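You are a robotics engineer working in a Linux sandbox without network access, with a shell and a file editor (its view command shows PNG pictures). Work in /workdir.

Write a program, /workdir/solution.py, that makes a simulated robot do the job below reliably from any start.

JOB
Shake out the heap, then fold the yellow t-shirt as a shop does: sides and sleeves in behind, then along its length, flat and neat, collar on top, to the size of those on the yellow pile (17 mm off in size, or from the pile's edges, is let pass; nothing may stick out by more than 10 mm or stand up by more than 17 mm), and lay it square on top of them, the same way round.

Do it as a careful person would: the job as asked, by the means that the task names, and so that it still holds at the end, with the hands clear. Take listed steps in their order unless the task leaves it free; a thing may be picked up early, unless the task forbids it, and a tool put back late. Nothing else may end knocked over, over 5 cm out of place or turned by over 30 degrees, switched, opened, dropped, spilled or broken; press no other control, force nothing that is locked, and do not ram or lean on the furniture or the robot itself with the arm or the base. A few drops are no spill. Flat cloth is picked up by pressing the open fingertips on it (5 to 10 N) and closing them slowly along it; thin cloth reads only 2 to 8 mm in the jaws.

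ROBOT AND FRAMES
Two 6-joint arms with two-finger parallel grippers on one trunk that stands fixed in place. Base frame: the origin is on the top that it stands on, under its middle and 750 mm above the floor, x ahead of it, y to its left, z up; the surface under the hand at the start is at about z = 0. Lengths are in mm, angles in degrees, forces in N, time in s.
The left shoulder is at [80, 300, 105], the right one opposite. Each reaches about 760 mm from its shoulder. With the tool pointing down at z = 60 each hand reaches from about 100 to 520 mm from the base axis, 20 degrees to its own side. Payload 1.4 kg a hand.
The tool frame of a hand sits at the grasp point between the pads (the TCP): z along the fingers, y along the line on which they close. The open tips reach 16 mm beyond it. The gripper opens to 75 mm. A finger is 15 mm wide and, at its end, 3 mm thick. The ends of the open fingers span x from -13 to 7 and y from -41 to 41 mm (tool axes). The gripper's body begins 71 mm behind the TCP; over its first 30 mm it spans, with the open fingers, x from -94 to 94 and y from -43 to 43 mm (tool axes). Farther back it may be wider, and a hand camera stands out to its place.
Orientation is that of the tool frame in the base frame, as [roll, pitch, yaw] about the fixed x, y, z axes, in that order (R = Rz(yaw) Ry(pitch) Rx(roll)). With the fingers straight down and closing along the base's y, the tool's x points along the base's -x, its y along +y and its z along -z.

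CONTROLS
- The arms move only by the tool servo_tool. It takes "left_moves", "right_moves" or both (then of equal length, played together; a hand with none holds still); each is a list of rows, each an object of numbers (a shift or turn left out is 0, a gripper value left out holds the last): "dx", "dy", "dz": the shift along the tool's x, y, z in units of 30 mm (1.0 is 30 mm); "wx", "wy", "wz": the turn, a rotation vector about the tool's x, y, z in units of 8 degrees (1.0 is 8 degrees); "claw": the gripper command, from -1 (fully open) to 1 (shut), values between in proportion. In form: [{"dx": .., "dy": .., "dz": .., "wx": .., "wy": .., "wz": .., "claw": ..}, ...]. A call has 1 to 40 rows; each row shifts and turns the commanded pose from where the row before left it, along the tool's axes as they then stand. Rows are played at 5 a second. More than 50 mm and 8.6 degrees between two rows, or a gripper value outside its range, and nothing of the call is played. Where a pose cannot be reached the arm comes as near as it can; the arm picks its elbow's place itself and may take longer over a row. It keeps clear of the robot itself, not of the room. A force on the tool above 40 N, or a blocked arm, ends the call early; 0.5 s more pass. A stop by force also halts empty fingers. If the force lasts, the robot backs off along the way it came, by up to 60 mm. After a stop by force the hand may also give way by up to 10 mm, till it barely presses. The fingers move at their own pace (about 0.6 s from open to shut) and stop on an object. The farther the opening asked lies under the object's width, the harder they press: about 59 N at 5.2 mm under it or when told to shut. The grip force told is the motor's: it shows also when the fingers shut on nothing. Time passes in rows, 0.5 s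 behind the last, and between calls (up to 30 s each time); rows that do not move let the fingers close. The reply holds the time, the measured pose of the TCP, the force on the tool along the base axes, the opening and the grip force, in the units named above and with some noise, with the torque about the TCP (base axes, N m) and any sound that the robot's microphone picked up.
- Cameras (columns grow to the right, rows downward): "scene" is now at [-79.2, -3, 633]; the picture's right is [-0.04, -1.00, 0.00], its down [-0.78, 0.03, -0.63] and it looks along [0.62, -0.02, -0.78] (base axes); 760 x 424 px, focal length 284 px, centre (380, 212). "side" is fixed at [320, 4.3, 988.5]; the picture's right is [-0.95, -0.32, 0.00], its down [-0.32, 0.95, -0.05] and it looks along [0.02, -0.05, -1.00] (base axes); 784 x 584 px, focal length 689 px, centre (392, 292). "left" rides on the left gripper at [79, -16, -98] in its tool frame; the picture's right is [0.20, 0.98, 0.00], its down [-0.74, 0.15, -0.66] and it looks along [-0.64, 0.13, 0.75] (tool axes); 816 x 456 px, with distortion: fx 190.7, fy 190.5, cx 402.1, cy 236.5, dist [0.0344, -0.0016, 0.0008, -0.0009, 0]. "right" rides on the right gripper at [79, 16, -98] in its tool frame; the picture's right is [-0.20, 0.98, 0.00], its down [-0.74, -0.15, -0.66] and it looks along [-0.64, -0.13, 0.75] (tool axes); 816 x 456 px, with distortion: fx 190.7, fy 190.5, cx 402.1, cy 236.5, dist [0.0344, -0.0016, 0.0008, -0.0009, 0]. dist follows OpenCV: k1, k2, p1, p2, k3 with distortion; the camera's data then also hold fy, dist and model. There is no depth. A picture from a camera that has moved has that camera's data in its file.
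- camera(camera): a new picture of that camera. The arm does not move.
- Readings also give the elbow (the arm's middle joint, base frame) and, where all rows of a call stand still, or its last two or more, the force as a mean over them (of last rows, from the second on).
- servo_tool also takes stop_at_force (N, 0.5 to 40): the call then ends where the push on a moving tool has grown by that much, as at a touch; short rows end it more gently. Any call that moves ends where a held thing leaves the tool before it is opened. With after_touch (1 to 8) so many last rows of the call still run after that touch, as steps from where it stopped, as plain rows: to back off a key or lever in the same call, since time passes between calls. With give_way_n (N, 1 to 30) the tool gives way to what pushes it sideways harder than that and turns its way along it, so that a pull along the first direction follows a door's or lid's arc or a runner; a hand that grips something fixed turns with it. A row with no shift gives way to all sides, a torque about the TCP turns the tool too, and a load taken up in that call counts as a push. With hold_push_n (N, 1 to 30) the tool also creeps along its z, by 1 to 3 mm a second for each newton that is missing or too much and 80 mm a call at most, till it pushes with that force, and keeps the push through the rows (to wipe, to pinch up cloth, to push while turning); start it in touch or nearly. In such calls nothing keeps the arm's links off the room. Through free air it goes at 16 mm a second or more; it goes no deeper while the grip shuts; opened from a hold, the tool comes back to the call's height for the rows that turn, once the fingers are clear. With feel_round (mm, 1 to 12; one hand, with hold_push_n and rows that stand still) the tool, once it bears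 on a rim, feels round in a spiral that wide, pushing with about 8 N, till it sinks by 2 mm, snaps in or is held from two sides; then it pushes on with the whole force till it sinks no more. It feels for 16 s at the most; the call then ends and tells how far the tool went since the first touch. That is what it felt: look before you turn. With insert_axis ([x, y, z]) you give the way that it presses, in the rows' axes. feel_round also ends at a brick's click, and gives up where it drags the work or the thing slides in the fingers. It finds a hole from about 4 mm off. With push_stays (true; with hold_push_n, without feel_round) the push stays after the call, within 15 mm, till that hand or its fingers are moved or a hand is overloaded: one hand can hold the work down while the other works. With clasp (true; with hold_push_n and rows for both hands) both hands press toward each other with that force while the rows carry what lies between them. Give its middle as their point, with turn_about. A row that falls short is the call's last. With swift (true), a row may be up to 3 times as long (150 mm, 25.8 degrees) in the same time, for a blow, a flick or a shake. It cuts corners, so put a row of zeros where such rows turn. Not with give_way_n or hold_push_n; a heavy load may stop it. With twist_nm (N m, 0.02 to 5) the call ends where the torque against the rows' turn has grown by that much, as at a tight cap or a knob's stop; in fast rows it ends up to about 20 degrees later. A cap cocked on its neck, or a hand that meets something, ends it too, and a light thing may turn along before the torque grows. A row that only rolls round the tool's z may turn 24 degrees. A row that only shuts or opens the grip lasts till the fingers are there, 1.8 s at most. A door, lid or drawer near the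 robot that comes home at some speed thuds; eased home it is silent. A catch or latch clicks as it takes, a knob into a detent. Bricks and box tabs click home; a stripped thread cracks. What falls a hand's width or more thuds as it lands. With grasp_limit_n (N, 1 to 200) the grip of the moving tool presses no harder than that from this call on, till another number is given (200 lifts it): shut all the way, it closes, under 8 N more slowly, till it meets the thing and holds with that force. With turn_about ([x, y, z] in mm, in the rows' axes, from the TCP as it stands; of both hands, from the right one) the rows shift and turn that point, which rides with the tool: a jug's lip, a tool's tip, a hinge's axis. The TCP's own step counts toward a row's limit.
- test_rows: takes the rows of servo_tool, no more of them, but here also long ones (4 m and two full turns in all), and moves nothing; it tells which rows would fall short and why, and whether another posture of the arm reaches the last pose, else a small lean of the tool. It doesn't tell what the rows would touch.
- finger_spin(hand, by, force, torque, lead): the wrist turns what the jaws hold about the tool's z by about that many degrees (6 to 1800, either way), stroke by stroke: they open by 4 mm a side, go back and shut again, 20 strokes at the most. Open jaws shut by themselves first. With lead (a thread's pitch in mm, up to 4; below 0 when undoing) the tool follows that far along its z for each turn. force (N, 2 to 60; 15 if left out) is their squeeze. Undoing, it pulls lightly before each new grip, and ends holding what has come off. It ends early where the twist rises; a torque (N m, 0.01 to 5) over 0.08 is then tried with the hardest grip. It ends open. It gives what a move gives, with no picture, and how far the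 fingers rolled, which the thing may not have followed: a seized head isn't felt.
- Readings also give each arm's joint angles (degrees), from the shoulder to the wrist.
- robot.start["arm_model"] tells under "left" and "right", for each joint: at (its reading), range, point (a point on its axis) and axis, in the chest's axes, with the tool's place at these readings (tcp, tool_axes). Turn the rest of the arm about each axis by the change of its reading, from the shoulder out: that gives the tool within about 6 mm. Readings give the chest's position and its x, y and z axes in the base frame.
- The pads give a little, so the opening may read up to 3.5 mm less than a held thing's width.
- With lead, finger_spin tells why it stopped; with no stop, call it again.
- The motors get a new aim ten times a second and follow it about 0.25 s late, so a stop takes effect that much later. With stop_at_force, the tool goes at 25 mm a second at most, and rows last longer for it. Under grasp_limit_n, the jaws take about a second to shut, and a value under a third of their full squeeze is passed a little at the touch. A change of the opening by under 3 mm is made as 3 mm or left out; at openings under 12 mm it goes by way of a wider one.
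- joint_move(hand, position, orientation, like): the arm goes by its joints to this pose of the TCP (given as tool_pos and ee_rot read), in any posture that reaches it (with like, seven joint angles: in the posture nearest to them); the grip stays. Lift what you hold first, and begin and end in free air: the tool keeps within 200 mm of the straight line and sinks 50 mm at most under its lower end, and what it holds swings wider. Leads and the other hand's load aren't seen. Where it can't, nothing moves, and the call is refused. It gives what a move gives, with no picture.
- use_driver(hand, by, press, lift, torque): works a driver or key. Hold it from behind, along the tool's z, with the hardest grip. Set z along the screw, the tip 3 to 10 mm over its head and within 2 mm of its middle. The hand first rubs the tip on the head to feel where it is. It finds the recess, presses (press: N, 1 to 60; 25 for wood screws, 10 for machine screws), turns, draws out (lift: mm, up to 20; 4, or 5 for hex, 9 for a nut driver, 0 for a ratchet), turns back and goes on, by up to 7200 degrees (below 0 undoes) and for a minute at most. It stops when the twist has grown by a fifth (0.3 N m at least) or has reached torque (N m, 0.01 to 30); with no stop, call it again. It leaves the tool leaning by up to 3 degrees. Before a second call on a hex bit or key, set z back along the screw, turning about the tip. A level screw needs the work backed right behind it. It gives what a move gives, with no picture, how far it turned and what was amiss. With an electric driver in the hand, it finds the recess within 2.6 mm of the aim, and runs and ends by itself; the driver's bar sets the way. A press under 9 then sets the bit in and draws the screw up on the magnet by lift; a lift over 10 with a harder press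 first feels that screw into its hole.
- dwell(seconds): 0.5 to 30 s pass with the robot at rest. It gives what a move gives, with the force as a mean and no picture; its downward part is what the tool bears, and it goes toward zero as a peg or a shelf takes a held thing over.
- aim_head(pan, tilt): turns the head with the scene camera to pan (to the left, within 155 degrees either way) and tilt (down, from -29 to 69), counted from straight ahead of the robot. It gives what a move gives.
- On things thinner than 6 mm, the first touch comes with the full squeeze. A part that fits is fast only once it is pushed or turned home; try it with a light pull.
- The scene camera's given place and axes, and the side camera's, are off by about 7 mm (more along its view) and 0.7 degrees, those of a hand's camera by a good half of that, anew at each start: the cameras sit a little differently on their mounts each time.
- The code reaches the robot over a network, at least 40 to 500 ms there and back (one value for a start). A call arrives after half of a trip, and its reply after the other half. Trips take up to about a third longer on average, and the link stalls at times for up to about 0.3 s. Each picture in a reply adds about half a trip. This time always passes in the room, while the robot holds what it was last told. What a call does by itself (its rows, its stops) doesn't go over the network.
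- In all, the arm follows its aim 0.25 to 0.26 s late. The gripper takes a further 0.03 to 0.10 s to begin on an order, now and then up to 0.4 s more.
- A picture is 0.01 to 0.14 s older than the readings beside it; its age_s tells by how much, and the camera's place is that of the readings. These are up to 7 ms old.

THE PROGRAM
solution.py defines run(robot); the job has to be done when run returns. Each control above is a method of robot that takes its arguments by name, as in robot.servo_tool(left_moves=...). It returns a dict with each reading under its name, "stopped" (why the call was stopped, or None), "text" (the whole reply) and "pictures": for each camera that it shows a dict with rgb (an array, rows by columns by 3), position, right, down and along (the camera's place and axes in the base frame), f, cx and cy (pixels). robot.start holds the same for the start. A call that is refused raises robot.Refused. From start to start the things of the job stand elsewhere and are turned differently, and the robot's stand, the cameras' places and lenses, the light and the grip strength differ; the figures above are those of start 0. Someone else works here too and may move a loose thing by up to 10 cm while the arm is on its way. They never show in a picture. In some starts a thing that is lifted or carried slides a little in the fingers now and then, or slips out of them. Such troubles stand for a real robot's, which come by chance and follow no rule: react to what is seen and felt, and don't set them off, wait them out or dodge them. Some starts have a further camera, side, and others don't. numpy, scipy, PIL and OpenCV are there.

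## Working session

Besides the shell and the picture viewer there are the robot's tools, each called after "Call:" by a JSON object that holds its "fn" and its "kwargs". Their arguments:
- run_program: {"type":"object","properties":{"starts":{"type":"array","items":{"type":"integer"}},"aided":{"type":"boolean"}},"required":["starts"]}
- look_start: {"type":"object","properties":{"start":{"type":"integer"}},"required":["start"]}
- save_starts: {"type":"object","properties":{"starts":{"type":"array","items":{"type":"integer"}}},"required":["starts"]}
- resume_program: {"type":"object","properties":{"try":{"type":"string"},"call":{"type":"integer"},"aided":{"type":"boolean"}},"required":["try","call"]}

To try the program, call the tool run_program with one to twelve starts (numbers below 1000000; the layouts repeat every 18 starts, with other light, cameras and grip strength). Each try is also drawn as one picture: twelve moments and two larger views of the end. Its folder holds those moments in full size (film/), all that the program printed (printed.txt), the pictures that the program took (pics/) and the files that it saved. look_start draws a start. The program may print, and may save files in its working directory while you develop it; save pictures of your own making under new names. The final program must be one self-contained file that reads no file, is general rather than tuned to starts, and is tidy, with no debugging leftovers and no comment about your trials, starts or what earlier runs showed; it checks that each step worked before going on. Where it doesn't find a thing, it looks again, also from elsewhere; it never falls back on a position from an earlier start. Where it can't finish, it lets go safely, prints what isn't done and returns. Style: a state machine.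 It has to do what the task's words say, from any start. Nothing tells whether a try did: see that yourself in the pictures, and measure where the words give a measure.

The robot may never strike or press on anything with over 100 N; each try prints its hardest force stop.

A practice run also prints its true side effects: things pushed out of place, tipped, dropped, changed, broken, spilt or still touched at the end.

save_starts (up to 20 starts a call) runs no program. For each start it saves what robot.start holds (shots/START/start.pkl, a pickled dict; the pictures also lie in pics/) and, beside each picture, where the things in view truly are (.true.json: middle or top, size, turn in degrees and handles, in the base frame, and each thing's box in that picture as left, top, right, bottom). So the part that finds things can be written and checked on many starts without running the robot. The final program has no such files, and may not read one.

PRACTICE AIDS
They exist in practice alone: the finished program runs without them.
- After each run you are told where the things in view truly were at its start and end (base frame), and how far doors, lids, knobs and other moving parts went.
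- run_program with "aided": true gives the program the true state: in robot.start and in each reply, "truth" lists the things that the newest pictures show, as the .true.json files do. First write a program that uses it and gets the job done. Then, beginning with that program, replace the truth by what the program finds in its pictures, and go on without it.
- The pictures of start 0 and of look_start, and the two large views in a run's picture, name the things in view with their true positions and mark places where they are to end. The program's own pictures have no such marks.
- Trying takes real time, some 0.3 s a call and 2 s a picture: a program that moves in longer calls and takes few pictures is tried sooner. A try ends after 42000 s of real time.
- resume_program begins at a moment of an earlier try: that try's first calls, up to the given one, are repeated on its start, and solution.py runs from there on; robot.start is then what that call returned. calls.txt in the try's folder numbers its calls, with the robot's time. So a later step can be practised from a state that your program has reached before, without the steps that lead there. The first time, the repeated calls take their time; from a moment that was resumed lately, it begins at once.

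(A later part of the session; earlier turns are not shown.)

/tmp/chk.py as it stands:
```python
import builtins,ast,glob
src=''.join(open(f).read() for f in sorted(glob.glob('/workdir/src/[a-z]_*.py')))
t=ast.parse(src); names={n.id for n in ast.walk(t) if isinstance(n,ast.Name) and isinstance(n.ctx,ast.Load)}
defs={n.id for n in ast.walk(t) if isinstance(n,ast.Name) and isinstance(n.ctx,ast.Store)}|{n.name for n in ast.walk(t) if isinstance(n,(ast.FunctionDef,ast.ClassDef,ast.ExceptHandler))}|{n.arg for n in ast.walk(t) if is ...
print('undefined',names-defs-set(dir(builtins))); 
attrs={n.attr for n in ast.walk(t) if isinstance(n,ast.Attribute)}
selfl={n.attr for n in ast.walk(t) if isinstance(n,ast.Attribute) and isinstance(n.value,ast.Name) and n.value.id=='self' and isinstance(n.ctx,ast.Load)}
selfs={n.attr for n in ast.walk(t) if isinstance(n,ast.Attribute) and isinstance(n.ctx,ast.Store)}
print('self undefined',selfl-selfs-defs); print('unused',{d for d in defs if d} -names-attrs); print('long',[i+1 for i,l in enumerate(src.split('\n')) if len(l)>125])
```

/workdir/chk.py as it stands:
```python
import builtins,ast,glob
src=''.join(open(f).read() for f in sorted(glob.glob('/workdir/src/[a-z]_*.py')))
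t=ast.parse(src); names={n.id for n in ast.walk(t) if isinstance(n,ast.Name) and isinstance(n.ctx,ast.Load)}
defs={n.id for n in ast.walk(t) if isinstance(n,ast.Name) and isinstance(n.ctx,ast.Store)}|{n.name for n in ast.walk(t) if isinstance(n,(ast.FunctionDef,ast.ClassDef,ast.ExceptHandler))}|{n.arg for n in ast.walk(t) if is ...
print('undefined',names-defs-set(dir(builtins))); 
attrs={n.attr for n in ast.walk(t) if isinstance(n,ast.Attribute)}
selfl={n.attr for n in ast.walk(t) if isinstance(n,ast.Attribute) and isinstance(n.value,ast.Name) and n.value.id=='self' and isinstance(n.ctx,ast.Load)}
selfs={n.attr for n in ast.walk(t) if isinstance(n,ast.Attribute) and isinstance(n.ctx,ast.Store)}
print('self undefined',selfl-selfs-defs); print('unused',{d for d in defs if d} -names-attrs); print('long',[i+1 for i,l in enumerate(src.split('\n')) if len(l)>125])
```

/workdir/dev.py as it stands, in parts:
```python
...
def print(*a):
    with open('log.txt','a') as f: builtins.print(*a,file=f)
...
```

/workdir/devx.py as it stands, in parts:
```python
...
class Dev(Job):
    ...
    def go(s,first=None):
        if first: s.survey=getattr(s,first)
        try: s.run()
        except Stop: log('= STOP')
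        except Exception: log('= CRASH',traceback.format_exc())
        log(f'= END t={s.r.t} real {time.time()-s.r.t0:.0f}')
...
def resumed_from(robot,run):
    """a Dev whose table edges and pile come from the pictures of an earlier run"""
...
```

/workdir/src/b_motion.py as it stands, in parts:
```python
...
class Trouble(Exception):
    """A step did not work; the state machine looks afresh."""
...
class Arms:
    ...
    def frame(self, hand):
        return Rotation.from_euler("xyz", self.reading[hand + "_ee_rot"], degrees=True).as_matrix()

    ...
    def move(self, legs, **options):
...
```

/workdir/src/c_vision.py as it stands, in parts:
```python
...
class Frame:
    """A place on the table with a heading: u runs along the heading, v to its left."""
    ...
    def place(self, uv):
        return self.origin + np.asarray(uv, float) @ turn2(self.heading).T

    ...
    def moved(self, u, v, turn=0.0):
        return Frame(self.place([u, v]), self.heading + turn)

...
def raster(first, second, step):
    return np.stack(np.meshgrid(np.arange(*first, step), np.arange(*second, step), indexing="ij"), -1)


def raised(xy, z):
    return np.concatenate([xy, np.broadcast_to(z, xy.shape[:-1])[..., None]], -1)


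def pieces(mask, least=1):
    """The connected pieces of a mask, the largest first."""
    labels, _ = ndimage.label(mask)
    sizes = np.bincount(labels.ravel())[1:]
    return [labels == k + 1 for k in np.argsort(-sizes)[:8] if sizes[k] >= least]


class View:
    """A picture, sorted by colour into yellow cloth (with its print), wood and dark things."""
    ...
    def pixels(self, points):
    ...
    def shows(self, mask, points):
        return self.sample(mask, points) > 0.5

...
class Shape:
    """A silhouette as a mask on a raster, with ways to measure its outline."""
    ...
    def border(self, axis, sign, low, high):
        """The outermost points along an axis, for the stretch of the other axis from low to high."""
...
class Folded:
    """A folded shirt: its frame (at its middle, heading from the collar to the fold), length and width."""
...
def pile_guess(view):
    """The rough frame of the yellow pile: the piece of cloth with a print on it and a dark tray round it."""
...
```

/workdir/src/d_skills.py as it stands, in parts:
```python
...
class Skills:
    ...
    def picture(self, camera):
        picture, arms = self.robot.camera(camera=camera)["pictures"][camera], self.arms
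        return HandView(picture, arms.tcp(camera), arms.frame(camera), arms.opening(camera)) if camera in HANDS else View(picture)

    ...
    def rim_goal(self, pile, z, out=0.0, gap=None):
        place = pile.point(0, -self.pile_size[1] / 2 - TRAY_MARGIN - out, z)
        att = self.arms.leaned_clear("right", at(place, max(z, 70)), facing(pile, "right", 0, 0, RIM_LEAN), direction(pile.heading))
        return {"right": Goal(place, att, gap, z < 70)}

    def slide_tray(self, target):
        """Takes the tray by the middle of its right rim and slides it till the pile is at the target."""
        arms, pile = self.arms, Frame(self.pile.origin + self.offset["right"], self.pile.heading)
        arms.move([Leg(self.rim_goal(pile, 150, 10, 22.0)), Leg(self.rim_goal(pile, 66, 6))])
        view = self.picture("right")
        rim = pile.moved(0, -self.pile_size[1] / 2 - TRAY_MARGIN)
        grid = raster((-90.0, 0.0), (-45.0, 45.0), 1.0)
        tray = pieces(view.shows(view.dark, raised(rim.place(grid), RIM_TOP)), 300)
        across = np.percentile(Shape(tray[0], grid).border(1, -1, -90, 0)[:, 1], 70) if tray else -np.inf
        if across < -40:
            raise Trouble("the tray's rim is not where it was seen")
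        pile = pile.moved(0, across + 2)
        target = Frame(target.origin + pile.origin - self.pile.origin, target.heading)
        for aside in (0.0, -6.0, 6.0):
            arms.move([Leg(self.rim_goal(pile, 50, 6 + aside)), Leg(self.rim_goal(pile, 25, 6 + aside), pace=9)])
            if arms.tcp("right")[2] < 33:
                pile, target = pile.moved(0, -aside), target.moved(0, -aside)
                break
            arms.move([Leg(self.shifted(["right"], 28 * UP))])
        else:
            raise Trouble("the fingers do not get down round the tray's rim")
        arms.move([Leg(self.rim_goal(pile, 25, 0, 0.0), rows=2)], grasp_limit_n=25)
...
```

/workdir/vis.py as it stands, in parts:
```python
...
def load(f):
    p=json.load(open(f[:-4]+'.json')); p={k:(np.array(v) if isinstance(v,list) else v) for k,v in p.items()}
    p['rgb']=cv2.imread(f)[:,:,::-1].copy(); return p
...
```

```bash
cd /workdir && cat src/e_job.py
```

```text
# ------------------------------------------------------------------ the job

PARKED, BESIDE = (310.0, -395.0), (380.0, -215.0)
ROUNDED_EDGES = (8.0, 6.0)
FOLD_ALLOWANCE, TAPER, CUFF = 10.0, 0.036, 310.0
SCOOP_PITCH, SCOOP_GAP, SCOOP_START, SCOOP_END = 32.0, 64.0, -14.0, 28.0
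ASLANT = 9.0
MOST_REGRIPS, TIME_LIMIT = 14, 1500.0


class Spoilt(Trouble):
    """The shirt does not lie as a state needs it; it has to be shaken out anew."""


class Job(Skills):
    """The state machine. A state looks, checks what it finds, acts, and returns the next state."""

    def __init__(self, robot):
        super().__init__(robot)
        self.holder, self.holds_end, self.turned, self.regrips = "left", False, False, 0
        self.half_span, self.drape, self.spreads = 0.0, None, 0
        self.hem = self.shirt = self.strip = self.lean = None
        self.sides_open = []
        self.on_pile = {}

    def survey(self):
        self.edges = table_edges([self.look(pan, 52) for pan in (45, 0, -45)])
        self.arms.walls = [edge for edge in self.edges if abs(wrap(bearing(edge[0]) - 150)) < 90]
        return self.park_tray

    def park_tray(self):
        """Slides the tray out of the room that the spread shirt needs."""
        found = self.find_pile()[1]
        self.pile_size = np.array([found.length, found.width]) + ROUNDED_EDGES
        if self.work.local(self.pile.box(*self.pile_size / 2 + TRAY_MARGIN))[:, 1].max() < -250:
            return self.grab_heap
        self.slide_tray(self.work.moved(*PARKED))
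        return self.park_tray

    # Shaking out

    def find_heap(self):
        for aside in (15, -25, 55):
            try:
                return lying(self.look_at_shirt(54, aside), Frame((0, 0)), (80, 640), (-480, 640), (55.0,), 4.0).core()
            except Trouble:
                continue
        raise Trouble("the heap is not seen")

    def grab_heap(self):
        arms = self.arms
        arms.move([self.rest(high=True)])
        place = self.find_heap()
        hand = "left" if place[1] > -130 else "right"
        arms.move([Leg({hand: arms.goal(hand, at(place, 230.0))}), Leg({hand: Goal(gap=OPEN_GAP)})])
        place = place + lying(self.picture(hand), Frame(place), (-190, 190), (-190, 190), (55.0,), 4.0).core()
        for z in (76.0, 40.0, 4.0):
            arms.move([Leg({hand: Goal(gap=OPEN_GAP)}), Leg({hand: arms.goal(hand, at(place, z + 70))}),
                       Leg({hand: arms.goal(hand, at(place, z))}, pace=30), Leg({hand: Goal(gap=0.0)}, rows=2)])
            if arms.opening(hand) > 0.7:
                self.holder, self.holds_end, self.regrips = hand, False, 0
                return self.hang
        raise Trouble("the fingers got no hold of the heap")

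    def dangling(self, hands, u, v, z):
        """A leg for the holder, at v on its own side, and for the other hand next to it."""
        places = {hand: (v, z) if hand == self.holder else (v - 130, max(z - 80, 50)) for hand in hands}
        return Leg({hand: self.arms.goal(hand, self.work.point(u, SIDE[self.holder] * v, z))
                    for hand, (v, z) in places.items()})

    def take_lowest(self, hands, keep):
        """Trails the lowest tip of the hanging shirt on the table, and has the hand that is not the holder take it."""
        side, taker = SIDE[self.holder], OTHER[self.holder]
        length = np.clip(self.arms.tcp(self.holder)[2] - self.look_at_hanging(hands).extent(1)[0], 200, 525)
        keep = keep and length > (390 if len(hands) == 1 else 225)
        start = np.array([250.0, -80.0 if len(hands) == 1 else -10.0])
        legs = [self.dangling(hands, *start + share * ([425, 210] - start), max(length + z, 60))
                for share, z in ((0.0, 25), (0.62, -65), (1.0, -200))]
        letting_go = [hand for hand in hands if hand == taker or not keep]
        if not keep:
            legs.append(self.dangling(hands, 410, 200, 70))
        if letting_go:
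            legs += self.release(letting_go, 45) + [self.rest(letting_go)]
        self.arms.move(legs)
        self.take(lambda scene: self.tip_spot(taker, lying(scene, self.work, (120, 480), (-220, 220)), (-1, -0.7 * side)))
        self.holder, self.holds_end = taker, True
        return self.stretch if keep else self.hang

    def hang(self):
        """Hangs the shirt from one hand and shakes it. What hangs lowest is a corner of the hem or a cuff."""
        hands, other = [self.holder], OTHER[self.holder]
        self.count_regrip()
        self.arms.move([Leg(self.shifted(hands, 60 * UP)),
                        Leg({**self.dangling(hands, 330, 40, 220).goals, **self.rest([other]).goals}),
                        self.dangling(hands, 330, 20, 550)])
        self.shake(hands)
        return self.take_lowest(hands, self.holds_end)

    def stretch(self):
        """Pulls the shirt taut between the hands and shakes it."""
        lift = Leg({hand: Goal(by=np.array([0, SIDE[hand] * 25 * (self.arms.pos[OTHER[hand]][2] > 40), 70]))
                    for hand in HANDS if self.arms.pos[hand][2] < 40})
        self.arms.move([lift, self.abreast(380, 130, 240), self.abreast(400, 130, 490)])
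        self.half_span = self.tauten(255)
        self.shake(HANDS)
        self.drape = self.look_at_hanging(HANDS)
        return self.choose_regrip

    def count_regrip(self):
        self.regrips += 1
        if self.regrips > MOST_REGRIPS:
            raise Spoilt("the shirt does not come open")

    def choose_regrip(self):
        """Where a whole edge hangs below, both hands take its corners; else one hand takes the lowest tip."""
        drape = self.drape
        self.count_regrip()
        self.turned, self.spreads = False, 0
        if drape.depth > 175 + 3.5 * abs(drape.tilt) and 225 < drape.breadth < 335 and drape.overhang < 45:
            return self.lay_lower_edge
        apex = drape.tip((0, -1), 10.0)[0]
        if drape.depth < 300 and abs(apex) > 40:
            self.holder = "right" if apex > 0 else "left"
        return self.untwist if drape.depth < 130 and self.half_span < 190 else self.trade

    def untwist(self):
        """One hand lets go of a shirt that is wound round itself."""
        self.arms.move([Leg({OTHER[self.holder]: Goal(gap=45.0)}, rows=3)])
        return self.hang

    def trade(self):
        """The holder keeps its grip, and the other hand gives up its own for the lowest tip."""
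        self.arms.move([self.dangling(HANDS, 350, 65, 520)])
        self.shake(HANDS)
        return self.take_lowest(HANDS, True)

    def lay_lower_edge(self):
        """Levels the lower edge of the hanging shirt, and lays it on the table toward the robot."""
        half, rise = (self.half_span - 14) * direction(-np.clip(self.drape.tilt, -30, 30))
        self.arms.move([self.abreast(255, half, 460, rise=rise), Leg({}, rows=3)])
        drape = self.look_at_hanging(HANDS)
        v, z = turn2(drape.tilt) @ [drape.middle, -drape.depth]
        v, depth = np.clip(-v, -50, 50), np.clip(-z, 200, 430)
        self.arms.move([self.abreast(u, half, depth + z, v, rise=rise) for u, z in ((262, 42), (365, -20), (435, -115))]
                       + [self.abreast(400, min(half, 165), 50, v)] + self.release(HANDS, 40, 80) + [self.rest()])
        self.hem = self.work.moved(295, 0)
        return self.take_hem

    def turn_over(self):
        """Sets the hem down turned by a right angle, so that each hand can take the other's corner."""
        way_down = ((380, 20, 450, -45), (365, 50, 380, -80), (345, 25, 220, -88), (315, -55, 40, -98))
        self.arms.move([self.abreast(u, self.half_span, z, v, turn) for u, v, z, turn in way_down]
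                       + self.release(HANDS, 40, 80) + [self.rest()])
        self.hem, self.turned = self.work.moved(313, -62, 80), True
        return self.take_hem

    def hem_corners(self, scene):
        """The spots on the near edge of the cloth, just inside its corners, at which the fingers close across it."""
        shape = lying(scene, self.hem, (-130, 130), (-250, 250))
        left, right = (shape.tip((-1.7, side)) for side in (1, -1))
        turn = bearing(left - right) - 90
        if np.linalg.norm(left - right) < 200 or abs(turn) > 40:
            raise Spoilt("the hem does not lie open")
        frame = self.hem.moved(*(left + right) / 2, turn)
        shape = lying(scene, frame, (-90, 90), (-260, 260))
        wishes = {}
        for hand in HANDS:
            side = SIDE[hand]
            v = shape.edge(1, side, 10, 36)[0]
            u = shape.edge(0, -1, *sorted([v - 30 * side, v - 6 * side]))[0]
            wishes[hand] = (u + 5, v - 13 * side, -90 * side)
        self.half_span = (wishes["left"][1] - wishes["right"][1]) / 2
        return self.spots(frame, wishes, 34.0)

    def take_hem(self):
        """Shakes the shirt by the corners of its near edge, and tells whether that is the hem, with the print to the robot."""
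        self.take(self.hem_corners)
        log('=   hem half', I(self.half_span))
        if not 118 < self.half_span < 165:
            return self.stretch
        half = self.half_span = max(self.half_span + 4, 140)
        self.arms.move([Leg(self.shifted(HANDS, 70 * UP)), self.along_hem(380, half - 8, 240, 45),
                        self.along_hem(420, half, 490, 82)])
        self.shake(HANDS)
        self.drape = self.look_at_hanging(HANDS)
        depths, print_depth = self.drape.depths(), self.drape.print_depth()
        if max(depths) < 320 or min(depths) < 230 or (print_depth is not None and print_depth < 180):
            return self.choose_regrip
        return self.turn_over if print_depth is None and not self.turned else self.spread

    def spread(self):
        """Draws the shirt out over the table's edge, so that it lies face down with its hem toward the robot."""
        half = self.half_span
        dip = [self.along_hem(u, half, z, lean) for u, z, lean in ((330, 450, 80), (450, 330, 70), (575, 215, 55))]
        self.arms.move(dip + [self.along_hem(590, half, 460, 80), self.along_hem(590, half, 440, 78, rows=3),
                              self.along_hem(244, half, 118, 20, 62), self.along_hem(128, half - 2, 24, 20, 48, pace=30)]
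                       + self.release(HANDS, 24, 70) + [self.rest()])
        self.hem, self.spreads = self.work.moved(122, 0), self.spreads + 1
        return self.check_spread

    def check_spread(self):
        """The shirt has to lie face down, open and square to the robot, with both sleeves out."""
        shirt = Spread(self.look_at_shirt(), self.hem)
        reach = min(SIDE[hand] * shirt.shape.tip((0, SIDE[hand]))[1] for hand in HANDS) - shirt.half
        log('=   spread', I([shirt.length, shirt.half, *[SIDE[hand] * shirt.shape.tip((0, SIDE[hand]))[1] for hand in HANDS], shirt.frame.heading]), I(shirt.frame.origin))
        self.turned = shirt.shape.print_area < 1500
        if self.turned and shirt.half > 142 and reach > 12 and abs(wrap(shirt.frame.heading - self.work.heading)) < 7:
            self.shirt, self.sides_open = shirt.frame, list(HANDS)
            return self.fold_side
        if self.spreads > 2:
            raise Spoilt("the shirt does not lie flat")
        return self.take_hem

    # Folding

    def fold_side(self):
        """Turns one side in, by its cuff and its corner of the hem together."""
        own = self.sides_open[0]
        side, gap = SIDE[own], 30.0
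        outward = side * direction(self.shirt.heading + 90)

        def cuff_and_corner(scene):
            shape = lying(scene, self.shirt, (-40, 500), (-290, 290))
            border = shape.border(1, side, 220, 440)
            outer = border[side * border[:, 1] > (side * border[:, 1]).max() - 32]
            u, v = outer[len(outer) // 2]
            near = max(22.0, 150 - self.work.local(self.shirt.place([0, 150 * side]))[0])
            corner = shape.edge(1, side, near - 12, near + 18)[0]
            wishes = {own: (u, v - 8 * side, 0.0), OTHER[own]: (near, corner - 6 * side, 0.0)}
            return self.spots(self.shirt, wishes, gap, 20.0)

        ends = {}
        for hand, spot in self.take(cuff_and_corner).items():
            u, v = self.shirt.local(spot.xy)
            flap = side * v - (self.pile_size[1] / 2 + FOLD_ALLOWANCE + TAPER * (u - CUFF))
            place = self.shirt.place([u + 2 * TAPER * flap - 4 * (hand != own), v - 2 * side * flap]) + self.offset[hand]
            ends[hand] = at(place, 28.0), spot.att + at(18 * outward, 0.0)
        self.arms.move(self.arcs(ends, 0.92))
        self.check_grip(HANDS)
        self.arms.move(self.smooth_off(bearing(-outward)) + [self.rest()])
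        self.sides_open.pop(0)
        return self.fold_side if self.sides_open else self.fold_length

    def inside_edges(self, shape, low, high, inset):
        """The places across a shape, so far inside its side edges, for two hands that face each other; sets their lean."""
        across = {hand: SIDE[hand] * max(SIDE[hand] * shape.edge(1, SIDE[hand], low, high)[0] - inset, 60) for hand in HANDS}
        self.lean = np.clip(30 + 0.7 * (68 - (across["left"] - across["right"]) / 2), 26, 38)
        return across

    def hem_ends(self, scene):
        """The spots on the hem of the strip, in the middle of the sides that are turned in on it."""
        strip = self.strip = Spread(scene, self.shirt, 8.0)
        log('=   strip', I([strip.length, strip.half, strip.frame.heading]), I(strip.frame.origin), [I([strip.shape.edge(1, side, u, u + 50)[0] for side in (1, -1)]) for u in (10, 110, 210, 320)])
        if abs(2 * strip.half + 10 - self.pile_size[1]) > 25:
            raise Spoilt("the sides are not folded in as they should be")
        self.shirt, spots = strip.frame, {}
        for hand, v in self.inside_edges(strip.shape, 14, 50, 20.0).items():
            u = strip.shape.edge(0, -1, *sorted([v - 24 * SIDE[hand], v]))[0] + 10
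            att = attitude(strip.frame.heading - 108 * SIDE[hand], self.lean + 2)
            spots[hand] = Spot(strip.frame.place([u, v]), att, 38.0, (4.0, 10.0))
        return spots

    def shoulder_corner(self, hand, frame, guess):
        """Where the shoulder end and the side edge of the strip lie, as a hand that is over them sees it."""
        side = SIDE[hand]
        shape = lying(self.picture(hand), frame, (guess - 130, guess + 100), sorted([10 * side, 160 * side]),
                      (7.0 + self.level[hand],))
        v = shape.edge(1, side, guess - 110, guess - 60)[0]
        return np.array([shape.edge(0, 1, *sorted([v - 45 * side, v - 15 * side]))[0], v])

    def fold_length(self):
        """Takes the hem, with the sides that are turned in on it, and lays it on the shoulders."""
        spots, arms = self.take(self.hem_ends, 2.3), self.arms
        frames = {hand: Frame(self.shirt.origin + self.offset[hand], self.shirt.heading) for hand in HANDS}
        across = {hand: frames[hand].local(arms.tcp(hand))[1] + 3 * SIDE[hand] for hand in HANDS}
        atts = {hand: facing(self.shirt, hand, 97, 0, self.lean) for hand in HANDS}
        shift, end = 0.0, 346.0

        def carried(u, z, atts=atts):
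            return Leg({hand: Goal(frames[hand].point(u, across[hand] + shift, z + self.level[hand]), atts[hand])
                        for hand in HANDS}, pace=35)

        legs = [carried(16, 60, {hand: spots[hand].att for hand in HANDS}), carried(28, 140), carried(42, 212),
                carried(130, 208), carried(200, 165), carried(247, 120)]
        for way_on in (((-52, 100), (-24, 72)), ((0, 46),)):
            arms.move(legs)
            self.check_grip(HANDS)
            self.side()
            corners = np.array([self.shoulder_corner(hand, frames[hand], end) for hand in HANDS])
            log('=   corners', I(corners), 'across', I(list(across.values())))
            end, shift = np.clip(corners[:, 0].mean() - 12, 280, 400), np.clip(corners[:, 1].mean(), -15, 15)
            legs = [carried(end + u, z) for u, z in way_on]
        arms.move(legs + self.smooth_off(self.shirt.heading) + [self.rest()])
        self.shirt = self.shirt.moved(end - 80, 0, 180)
        return self.check_folded

    def check_folded(self):
        bundle = Folded(self.look_at_shirt(), self.shirt, (4.0, 16.0))
        log('=   bundle', I([bundle.length, bundle.width, bundle.frame.heading]), I(bundle.frame.origin), 'pile', I(self.pile_size))
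        self.shirt = bundle.frame
        return self.fetch_tray

    # Stacking

    def fetch_tray(self):
        """Slides the tray next to the folded shirt, where both hands reach the pile."""
        self.find_pile()
        edge = self.work.local(self.shirt.box(*self.pile_size / 2))[:, 1].min()
        target = self.work.moved(BESIDE[0], min(BESIDE[1], edge - 12 - TRAY_MARGIN - self.pile_size[1] / 2))
        if np.linalg.norm(self.pile.origin - target.origin) < 20 and abs(wrap(self.pile.heading - target.heading)) < 8:
            return self.sight_pile
        self.slide_tray(target)
        return self.fetch_tray

    def sight_pile(self):
        """Has each hand find the bare pile by its print, from where that hand will let go of the shirt."""
        scene, pile = self.find_pile()
        middle, spots = pile.shape.marks[:, 0].mean(), {}
        for hand in HANDS:
            xy = pile.frame.place([middle + 10, SIDE[hand] * 68])
            att = self.arms.leaned_clear(hand, at(xy + self.offset[hand], PILE_TOP + 50), pitched(pile.frame, hand, 30 + SIDE[hand] * ASLANT, 10),
                                         radial(hand, xy))
            spots[hand] = Spot(xy, att, 60.0, (PILE_TOP,), PILE_TOP - 2, pile.frame.place([middle, SIDE[hand] * 22]))
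        on_table = dict(self.offset), dict(self.level)
        self.sight(spots, scene)
        self.on_pile = {hand: (Frame(pile.frame.origin + self.offset[hand], pile.frame.heading), self.level[hand]) for hand in HANDS}
        self.offset, self.level = on_table
        self.arms.move([Leg(self.shifted(HANDS, 90 * UP)), self.rest()])
        return self.stack

    def fold_ends(self, scene):
        """The spots from which one finger scoops the fold up against the other, which comes down behind it."""
        self.shirt = Folded(scene, self.shirt, (4.0, 16.0)).frame
        frame, spots = self.shirt.moved(0, 0, 180), {}
        shape = lying(scene, frame, (-170, 170), (-150, 150), (5.0, 14.0))
        ahead, down = direction(SCOOP_PITCH)
        scoop = at((SCOOP_END - SCOOP_START - ahead * SCOOP_GAP / 2) * direction(frame.heading), -down * (SCOOP_GAP / 2 - 5))
        for hand, v in self.inside_edges(shape, -85, -45, 24.0).items():
            nose = shape.edge(0, -1, *sorted([v - 20 * SIDE[hand], v + 5 * SIDE[hand]]))[0]
            place = frame.place([nose + SCOOP_START + ahead * SCOOP_GAP / 2 - down * TIP, v])
            spots[hand] = Spot(place, pitched(frame, hand, self.lean, SCOOP_PITCH), SCOOP_GAP, (5.0, 14.0), 0.0,
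                               frame.place([nose + 10, v + 8 * SIDE[hand]]), scoop)
            log('=   fold end', I([nose, v]))
        return spots

    def stack(self):
        """Lifts the shirt by its fold, and draws it onto the pile from the collar's end, face up."""
        arms, half = self.arms, self.pile_size[0] / 2
        self.take(self.fold_ends)
        self.peek(True)
        on_table = {hand: (Frame(self.shirt.origin + self.offset[hand], self.shirt.heading + 180), self.level[hand]) for hand in HANDS}
        across = {hand: on_table[hand][0].local(arms.tcp(hand))[1] + 7 * SIDE[hand] for hand in HANDS}
        log('=   across', I(list(across.values())))

        def holding(places, u, z, pitch, pace=35):
            aslant = ASLANT if places is self.on_pile else 0.0
            return Leg({hand: Goal(frame.point(u, across[hand], z + level),
                                   pitched(frame, hand, self.lean - 3 + SIDE[hand] * aslant, pitch))
                        for hand, (frame, level) in places.items()}, pace=pace)

        lift = ((-80, 55, 30, 25), (-10, 165, 30), (15, 275, 45))
        arms.move([holding(on_table, *step) for step in lift] + [holding(self.on_pile, -half - 10, 275, 58, 28)])
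        self.check_grip(HANDS)
        self.look(bearing(self.pile.origin + [80, 0]), 54)
        self.side()
        way_down = ((-half - 5, 245, 52, 18), (-half + 60, 222, 42, 25), (0, 180, 28, 30), (half - 82, 122, 15, 30),
                    (half - 53, 82, 12, 15))
        arms.move([holding(self.on_pile, *step) for step in way_down])
        self.check_grip(HANDS)
        self.peek(True)
        arms.move(self.smooth_off(self.pile.heading) + [self.rest(high=True)])
        return self.check_stack

    def check_stack(self):
        self.look(bearing(self.pile.origin + [80, 0]), 54)
        self.inspect()
        return self.return_tray

    def return_tray(self):
        if self.home is not None:
            self.slide_tray(self.home)
        self.arms.move([self.rest(high=True)])
        return None

    # Running

    def recover(self, state, trouble, failures):
        print(f"{state.__name__}: {trouble}")
        in_the_air = state in (self.hang, self.stretch, self.trade, self.lay_lower_edge, self.turn_over, self.take_hem,
                               self.spread)
        holding = self.holding_hands()
        if in_the_air and len(holding) == 1 and not isinstance(trouble, Spoilt):
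            self.holder = holding[0]
            return self.hang
        self.let_go()
        if isinstance(trouble, Spoilt) or in_the_air or failures % 3 == 0:
            return self.park_tray
        return state

    def run(self):
        state, failures = self.survey, {}
        while state is not None and self.arms.reading["t"] < TIME_LIMIT:
            try:
                state = self.step(state)
            except (Trouble, self.robot.Refused) as trouble:
                failures[state] = failures.get(state, 0) + 1
                state = self.recover(state, trouble, failures[state])

    def step(self, state):
        return state()
```

```bash
cd /workdir && cat runs/056_start153/log.txt | cut -c1-260 && ls runs/056_start153/pics | tail -30
```

```text
edges [(1, 505.804729599143), (91, 429.30711816622227), (-179, 263.98490232222986), (-89, 895.6439849264167)] pile [292, -414] -11 [227.5 185.6]
= spread t=0 #0
 #1 [129s t=162.5]    | l40 [131,146,92] e[-199,-174,-138] a[21,2,4] F[1,1,-3] g24.2/0 | r40 [131,-147,93] e[-199,173,-137] a[26,-2,-4] F[0,-1,-2] g24.1/0
 #2 [141s t=164.9]    | l7 [329,323,231] e[-1,3,1] a[21,2,4] F[-3,0,-4] g24.2/0 | r7 [329,-319,230] e[-1,1,0] a[26,-2,-4] F[-2,1,-3] g24.1/0
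= check_spread t=164.9 #2
 #3 [141s t=] camera side  [[130,-144,10],[121,150,13],[453,243,10],[429,-161,1]] n[521,16,-24] open 0.9 top 25.0
 #4 [143s t=166.9] aim_head  
 #5 [143s t=] camera scene  [[130,-144,10],[121,150,13],[453,243,10],[429,-161,1]] n[521,16,-24] open 0.9 top 25.0
=   spread [406, 154, 242, 192, 3] [112, 5]
= fold_side t=166.9 #5
 #6 [144s t=] camera scene  [[130,-144,10],[121,150,13],[453,243,10],[429,-161,1]] n[521,16,-24] open 0.9 top 25.0
 #7 [148s t=172.1]    | l14 [418,248,53] e[2,3,5] a[5,0,5] F[-2,1,1] g30.2/0 | r14 [154,152,52] e[4,-2,4] a[0,0,0] F[-2,-9,-2] g30.1/0
 #8 [149s t=] camera left 
 #9 [150s t=] camera right 
    match left [415, 245] offset [2, -10] level 0 moved 11
    match right [150, 154] offset [24, -30] level 0 moved 38
 #10 [172s t=175.4]    | l7 [419,236,16] e[3,2,12] a[5,0,5] F[1,1,7] g30.1/0 | r7 [176,123,21] e[2,-1,22] a[0,0,0] F[2,3,9] g30.2/0
    match left [415, 245] offset [2, -10] level -3 moved 0
    match right [150, 154] offset [24, -32] level 3 moved 2
 #11 [356s t=186.4]    | l3 [421,232,16] e[7,-2,14] a[5,0,5] F[0,0,6] g2.1/24 | r3 [175,123,20] e[2,-1,18] a[0,0,0] F[1,-1,6] g2.9/8
 #12 [416s t=190.4]    | l14 [440,-11,34] e[3,2,6] a[18,7,5] F[6,-6,1] g2.0/24 | r14 [182,13,30] e[3,-1,2] a[1,23,0] F[1,2,2] g2.9/7
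 #13 [457s t=194.3]    | l15 [330,322,229] e[0,2,-1] a[26,2,4] F[0,0,-2] g22.0/0 | r15 [330,-323,232] e[0,-3,2] a[26,-2,-4] F[2,2,3] g22.3/0
= fold_side t=194.3 #13
 #14 [458s t=] camera scene  [[130,-145,9],[131,23,25],[446,-45,24],[429,-161,1]] n[517,19,-23] open 0.68 top 30.0
 #15 [462s t=198.9]    | l14 [156,-145,48] e[5,1,2] a[-9,-3,20] F[-3,6,-1] g30.9/0 | r14 [452,-178,56] e[1,-4,4] a[10,0,-2] F[1,0,0] g28.1/0
 #16 [463s t=] camera right 
 #17 [464s t=] camera left 
    match right [433, -156] offset [18, -12] level 3 moved 6
    match left [150, -135] offset [16, 12] level -3 moved 27
 #18 [487s t=202.2]    | l7 [167,-124,20] e[1,-2,22] a[-9,-3,20] F[3,-2,10] g31.1/1 | r7 [456,-171,16] e[5,-2,10] a[10,0,-2] F[1,0,3] g28.1/0
    match right [433, -156] offset [18, -12] level -3 moved 0
    match left [150, -135] offset [18, 10] level 1 moved 2
 #19 [583s t=208.9]    | l3 [166,-123,20] e[0,-1,18] a[-9,-3,20] F[-1,2,6] g2.2/60 | r3 [457,-164,15] e[10,2,15] a[10,0,-2] F[-2,-1,3] g2.7/60
 #20 [624s t=211.8]    | l10 [166,-28,29] e[3,0,1] a[-9,-21,20] F[2,-2,1] g2.2/60 | r10 [453,-27,34] e[3,-3,6] a[17,-14,-2] F[-4,-4,0] g2.7/60
 #21 [674s t=215.9]    | l15 [329,322,231] e[-1,2,1] a[26,2,4] F[-1,1,0] g22.1/0 | r15 [330,-324,230] e[0,-4,0] a[26,-2,-4] F[2,0,3] g21.6/0
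= fold_length t=215.9 #21
 #22 [675s t=] camera side  [[134,-51,34],[131,14,25],[443,-48,15],[438,-35,43]] n[515,17,-22] open 0.48 top 43.0
 #23 [676s t=] camera scene  [[134,-51,34],[131,14,25],[443,-48,15],[438,-35,43]] n[515,17,-22] open 0.48 top 43.0
=   strip [424, 87, 1] [104, 5] [[75, -81], [89, -87], [91, -89], [91, -89]]
 #24 [680s t=221.3]    | l17 [132,75,50] e[2,0,0] a[-12,-31,-107] F[-1,-1,1] g37.1/0 | r17 [135,-69,48] e[1,-2,2] a[-12,35,109] F[0,0,2] g37.9/0
 #25 [681s t=] camera left 
 #26 [682s t=] camera right 
    match left [112, 65] offset [20, 20] level 1 moved 9
    match right [116, -56] offset [18, -33] level -3 moved 21
 #27 [698s t=224.4]    | l6 [136,82,14] e[5,-2,3] a[-12,-31,-107] F[0,-1,4] g37.1/0 | r6 [136,-90,9] e[2,-1,2] a[-12,35,109] F[-2,-1,1] g37.9/0
 #28 [714s t=225.5]    | l1 [138,77,14] e[7,-7,8] a[-12,-31,-107] F[0,1,4] g37.1/0 | r1 [136,-90,8] e[2,-1,9] a[-12,35,109] F[-1,-6,10] g38.1/0
    match left [112, 65] offset [16, 12] level -5 moved 8
    match right [116, -56] offset [15, -26] level -11 moved 8
 #29 [728s t=226.6]    | l1 [134,86,23] e[3,2,-2] a[-12,-31,-107] F[0,0,-2] g37.1/0 | r1 [134,-92,20] e[0,-4,-1] a[-12,35,109] F[-1,-1,-1] g37.9/0
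 #30 [750s t=228.4]    | l5 [134,70,11] e[6,-7,7] a[-11,-36,-107] F[1,0,3] g37.1/0 | r5 [134,-82,8] e[3,-1,9] a[-12,35,109] F[0,-6,12] g38.1/1
 #31 [812s t=240.0]    | l4 [134,69,13] e[12,-15,11] a[-12,-31,-107] F[0,0,3] g4.1/7 | r4 [137,-73,7] e[9,7,8] a[-12,35,109] F[1,0,4] g3.2/61
 #32 [833s t=244.1]    | l16 [366,78,114] e[0,1,1] a[-3,-32,-96] F[-4,0,-1] g3.8/7 | r16 [365,-72,113] e[-2,-1,4] a[-1,35,98] F[-3,0,-1] g3.2/60
 #33 [835s t=] camera side  [[363,-43,113],[391,33,91],[372,-59,15],[366,-46,44]] n[460,10,2] open 0.27 top 127.0
 #34 [839s t=] camera left 
 #35 [843s t=] camera right 
=   corners [[343, 70], [327, -92]] across [55, -56]
 #36 [853s t=247.0]    | l3 [418,68,67] e[0,1,3] a[1,-35,-96] F[-3,0,-1] g3.8/6 | r3 [417,-81,66] e[-2,0,5] a[-1,35,98] F[-2,0,0] g3.2/60
 #37 [856s t=] camera side  [[417,-54,65],[436,26,35],[372,-59,14],[387,-53,29]] n[460,10,2] open 0.25 top 80.0
 #38 [860s t=] camera left 
 #39 [865s t=] camera right 
=   corners [[346, 66], [338, -77]] across [55, -56]
 #40 [881s t=253.7]    | l21 [331,320,232] e[1,0,2] a[26,2,4] F[3,1,2] g21.8/0 | r21 [331,-323,232] e[1,-3,2] a[26,-2,-4] F[1,1,0] g22.1/0
= check_folded t=253.7 #40
 #41 [882s t=] camera side  [[484,-33,18],[449,29,4],[379,-59,14],[405,-50,21]] n[463,12,2] open 0.25 top 44.0
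 #42 [882s t=] camera scene  [[484,-33,18],[449,29,4],[379,-59,14],[405,-50,21]] n[463,12,2] open 0.25 top 44.0
=   bundle [217, 178, 188] [372, 1] pile [228, 186]
= fetch_tray t=253.7 #42
 #43 [883s t=256.7]    | l5 [268,322,399] e[-2,2,-1] a[62,6,5] F[0,0,-1] g21.8/0 | r5 [268,-323,402] e[-2,-3,2] a[62,-6,-5] F[-1,-2,-5] g22.1/0
 #44 [884s t=258.6] aim_head  
 #45 [885s t=] camera scene  [[484,-33,18],[449,29,4],[379,-59,14],[405,-50,21]] n[463,12,2] open 0.25 top 44.0
 #46 [886s t=262.2]    | r11 [286,-559,70] e[0,-1,4] a[5,15,-10] F[-3,2,0] g22.1/0
 #47 [887s t=] camera right 
= TROUBLE Trouble the tray's rim is not where it was seen | line ['slide_tray']
 #48 [888s t=264.4]    | l3 [268,322,464] e[-2,2,-1] a[69,7,5] F[0,0,-3] g30.0/0 | r3 [287,-560,132] e[1,-2,1] a[12,8,-10] F[3,-4,1] g30.1/0
 #49 [889s t=266.5]    | l6 [329,322,232] e[-1,2,2] a[26,2,4] F[0,0,0] g30.0/0
 #50 [890s t=268.5]    | r6 [329,-322,231] e[-1,-2,1] a[26,-2,-4] F[-3,0,-4] g30.1/0
= fetch_tray t=268.5 #50
 #51 [891s t=270.7]    | l5 [269,322,401] e[-1,2,1] a[62,6,5] F[0,1,3] g30.0/0 | r5 [268,-322,400] e[-2,-2,0] a[62,-6,-5] F[1,2,-2] g30.1/0
 #52 [892s t=] camera scene  [[484,-33,18],[449,29,4],[379,-59,14],[405,-50,21]] n[463,12,2] open 0.25 top 44.0
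 #53 [893s t=274.3]    | r11 [282,-560,71] e[-3,-2,5] a[6,15,-11] F[-3,4,-2] g21.1/0
 #54 [894s t=] camera right 
= TROUBLE Trouble the tray's rim is not where it was seen | line ['slide_tray']
= STOP
= END t=274.3 real 894
127_scene.json
127_scene.png
129_left.json
129_left.png
130_right.json
130_right.png
139_side.json
139_side.png
140_left.json
140_left.png
141_right.json
141_right.png
143_side.json
143_side.png
144_left.json
144_left.png
145_right.json
145_right.png
147_side.json
147_side.png
148_scene.json
148_scene.png
151_scene.json
151_scene.png
153_right.json
153_right.png
158_scene.json
158_scene.png
160_right.json
160_right.png
```

```bash
cd /workdir && python -c "
from PIL import Image
a=Image.open('runs/056_start153/pics/151_scene.png').convert('RGB'); b=Image.open('runs/056_start153/pics/153_right.png').convert('RGB')
m=Image.new('RGB',(820,890)); m.paste(a,(0,0)); m.paste(b,(0,430)); m.save('v/a.png')"; cat vis.py | head -40; cat runs/056_start153/calls.txt | tail -60 | cut -c1-100
```

```text
import numpy as np, cv2, json, glob
def load(f):
    p=json.load(open(f[:-4]+'.json')); p={k:(np.array(v) if isinstance(v,list) else v) for k,v in p.items()}
    p['rgb']=cv2.imread(f)[:,:,::-1].copy(); return p
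def project(p,P):
    d=np.asarray(P,float)-p['position']; z=d@p['along']; z=np.where(z>1,z,np.nan)
    x=d@p['right']/z; y=d@p['down']/z
    if 'dist' in p:
        k1,k2,p1,p2,k3=p['dist']; r2=x*x+y*y; s=1+k1*r2+k2*r2*r2
        s=np.where(r2<9,s,np.nan)
        x,y=x*s+2*p1*x*y+p2*(r2+2*x*x), y*s+p1*(r2+2*y*y)+2*p2*x*y
    return np.stack([p['cx']+p['f']*x,p['cy']+p.get('fy',p['f'])*y],-1)
def top(p,x=(0,600),y=(-400,400),z=0,s=1.0,grid=True,marks=()):
    X,Y=np.meshgrid(np.arange(x[1],x[0],-s),np.arange(y[1],y[0],-s),indexing='ij')
    uv=np.nan_to_num(project(p,np.stack([X,Y,np.full_like(X,z,dtype=float)],-1)),nan=-100).astype(np.float32)
    im=cv2.remap(p['rgb'][:,:,::-1],uv[...,0],uv[...,1],cv2.INTER_CUBIC)
    if grid:
        for gx in range(int(np.ceil(x[0]/100))*100,x[1]+1,100):
            for gy in range(int(np.ceil(y[0]/100))*100,y[1]+1,100):
                cv2.drawMarker(im,(int((y[1]-gy)/s),int((x[1]-gx)/s)),(255,255,255) if gy else (255,255,0),0,7)
    for m in marks: cv2.circle(im,(int((y[1]-m[1])/s),int((x[1]-m[0])/s)),3,(255,0,255),-1)
    return im
74 138.6 s servo_tool
75 145.2 s servo_tool
76 148.9 s servo_tool
77 150.5 s servo_tool
78 152.0 s aim_head
79 152.4 s camera
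80 162.5 s servo_tool
81 164.9 s servo_tool
82 165.3 s camera
83 166.9 s aim_head
84 167.3 s camera
85 167.9 s camera
86 172.1 s servo_tool
87 172.4 s camera
88 172.9 s camera
89 175.4 s servo_tool
90 186.4 s servo_tool
91 190.4 s servo_tool
92 194.3 s servo_tool
93 194.7 s camera
94 198.9 s servo_tool
95 199.2 s camera
96 199.7 s camera
97 202.2 s servo_tool
98 208.9 s servo_tool
99 211.8 s servo_tool
100 215.9 s servo_tool
101 216.3 s camera
102 216.8 s camera
103 221.3 s servo_tool
104 221.6 s camera
105 222.1 s camera
106 224.4 s servo_tool
107 225.5 s servo_tool
108 226.6 s servo_tool
109 228.4 s servo_tool
110 240.0 s servo_tool
111 244.1 s servo_tool
112 244.4 s camera
113 244.9 s camera
114 245.4 s camera
115 247.0 s servo_tool
116 247.4 s camera
117 247.9 s camera
118 248.4 s camera
119 253.7 s servo_tool
120 254.1 s camera
121 254.6 s camera
122 256.7 s servo_tool
123 258.6 s aim_head
124 258.9 s camera
125 262.2 s servo_tool
126 262.6 s camera
127 264.4 s servo_tool
128 266.5 s servo_tool
129 268.5 s servo_tool
130 270.7 s servo_tool
131 271.0 s camera
132 274.3 s servo_tool
133 274.6 s camera
```

View /workdir/v/a.png

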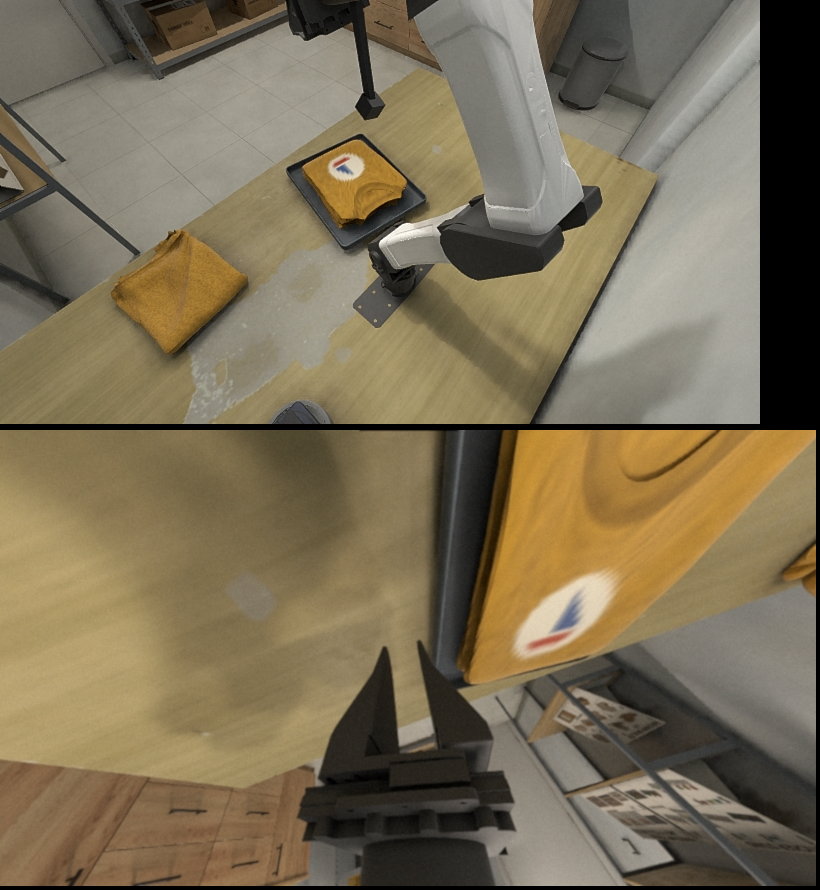

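```bash
cd /workdir && cat > /tmp/rim.py <<'E'
import sys; sys.path.insert(0,'/workdir')
exec(open('/workdir/devx.py').read())
from vis import load
v=View(load('runs/056_start153/pics/151_scene.png')); g=pile_guess(v); f=Folded(v,g,(PILE_TOP-6,RIM_TOP)); print(f.frame.origin,f.frame.heading,f.length,f.width)
h=View(load('runs/056_start153/pics/153_right.png'))
pile=Frame(f.frame.origin+[15,-26],f.frame.heading)
rim=pile.moved(0,-185.6/2-25)
grid=raster((-90.,0.),(-45.,45.),1.)
m=h.shows(h.dark,raised(rim.place(grid),RIM_TOP)); print(m.sum(), m.sum(0))
im=h.picture['rgb'][...,::-1].copy(); im[h.dark]=im[h.dark]//2+np.array([100,0,100],np.uint8)
for p in h.pixels(raised(rim.place(grid[::10,::10]),RIM_TOP)).reshape(-1,2): cv2.circle(im,tuple(int(x) for x in p),1,(0,255,0),-1)
cv2.imwrite('v/a.png',im)
E
python /tmp/rim.py; cat runs/056_start153/pics/153_right.json; grep -n "tray" runs/056_start153/*.txt | cut -c1-300 | head
```

```text
[ 293.2 -410.9] -10.355625704210635 225.75 184.71666666666667
97 [ 0  0  0  0  0  0  0  0  0  0  0  0  0  0  0  0  0  0  0  0  0  0  0  0  0  0  0  0  0  0  0  0  0  0  0  0  0  0  0  0  0  0  0  0  0  0  0  0  0  0  0  0  0  0  0  0  0  0  0  0  0  0  0  0  0  0
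  0  0  0  0  0  0  0  0  0  0  0  0  0  0  0  0  0  0  0  7 11 20 28 31]
{"position": [200.8, -555.0, 164.4], "right": [0.3566, 0.8901, 0.284], "down": [0.6318, -0.4537, 0.6285], "along": [0.6882, -0.0447, -0.7241], "f": 190.7, "cx": 402.1, "cy": 236.5, "fy": 190.5, "dist": [0.0344, -0.0016, 0.0008, -0.0009, 0], "model": "radial", "age_s": 0.037}runs/056_start153/log.txt:67:= fetch_tray t=253.7 #42
runs/056_start153/log.txt:73:= TROUBLE Trouble the tray's rim is not where it was seen | line ['slide_tray']
runs/056_start153/log.txt:77:= fetch_tray t=268.5 #50
runs/056_start153/log.txt:82:= TROUBLE Trouble the tray's rim is not where it was seen | line ['slide_tray']
runs/056_start153/printed.txt:1:fetch_tray: the tray's rim is not where it was seen
```

View /workdir/v/a.png

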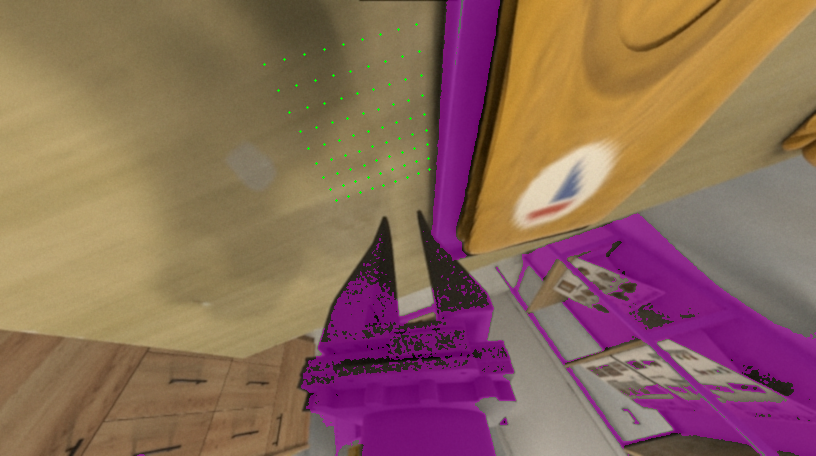

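```bash
cd /workdir && python - <<'E'
s=open('src/d_skills.py').read()
old=s[s.index('    def slide_tray(self, target):'):s.index('        target = Frame(target.origin + pile.origin - self.pile.origin, target.heading)\n        for aside')]
new='''    def sight_rim(self):
        """Brings the right hand over the middle of the tray's right rim; returns the pile's frame as that hand reads it."""
        pile, grid = self.pile, raster((-90.0, 0.0), (-60.0, 80.0), 1.0)
        legs = [Leg(self.rim_goal(pile, 150, 10, 22.0))]
        for _ in range(3):
            self.arms.move(legs + [Leg(self.rim_goal(pile, 70, 6))])
            view, rim = self.picture("right"), pile.moved(0, -self.pile_size[1] / 2 - TRAY_MARGIN)
            tray = pieces(view.shows(view.dark, raised(rim.place(grid), RIM_TOP)), 300)
            across = np.percentile(Shape(tray[0], grid).border(1, -1, -90, 0)[:, 1], 70) if tray else -np.inf
            if across < -55:
                break
            pile, legs = pile.moved(0, across + 2), []
            if abs(across) < 22:
                return pile
        raise Trouble("the tray's rim is not where it was seen")

    def slide_tray(self, target):
        """Takes the tray by the middle of its right rim and slides it till the pile is at the target."""
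        arms, pile = self.arms, self.sight_rim()
'''
s=s.replace(old,new); open('src/d_skills.py','w').write(s)
E
cat > solution.py <<'E'
exec(open('/workdir/devx.py').read())
@guarded
def run(robot):
    j=resumed_from(robot,'055_start153'); j.limit=420; j.max_troubles=2; j.stop_at='return_tray'; j.half_span=146; j.shirt=Frame((372,1),188)
    j.offset={'left':np.array([16.,12]),'right':np.array([15.,-26])}; j.level={'left':-5.,'right':-11.}; j.go('check_folded')
E
python chk.py | head
```

```text
undefined {'I', 'log'}
self undefined {'peek'}
unused {'run', '_', 'Job', 'optimize'}
long [703, 760, 769, 839, 851, 925, 932, 1149, 1178, 1226, 1272, 1294, 1299, 1324]
```

Call:
{"fn": "resume_program", "kwargs": {"try": "056_start153", "call": 121, "aided": true}}

```text
start 153: the program ran to its end; ended at 388 s after 77 calls; force stops 6, the hardest at 55 N; side effects: rs tray was pushed out of place; picture: runs/057_start153/film.png
truly, at the start (base frame, mm): yellow t-shirt middle [366.0, -91.0, 33.0], its own corners (two of the hem, then the upper outer ends) [[386.0, -76.0, 1.0], [365.0, -124.0, 2.0], [380.0, -182.0, 1.0], [329.0, -33.0, 1.0]], the middle of its top edge [362.0, -118.0, 69.0], 18% lying open; folded yellow t-shirt middle [294.0, -420.0, 35.0], turned 78.0 degrees; folded yellow t-shirt middle [295.0, -410.0, 14.0], turned 76.0 degrees; stock tray middle [294.0, -417.0, 11.0], turned 77.0 degrees
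truly, at the end (base frame, mm): yellow t-shirt middle [365.0, -12.0, 14.0], its own corners (two of the hem, then the upper outer ends) [[484.0, -33.0, 18.0], [449.0, 29.0, 4.0], [379.0, -59.0, 14.0], [404.0, -50.0, 21.0]], the middle of its top edge [463.0, 12.0, 2.0], 25% lying open; folded yellow t-shirt middle [385.0, -225.0, 35.0], turned 94.0 degrees; folded yellow t-shirt middle [381.0, -222.0, 14.0], turned 93.0 degrees; stock tray middle [383.0, -218.0, 11.0], turned 94.0 degrees
stack: a move ended short of its goal
```

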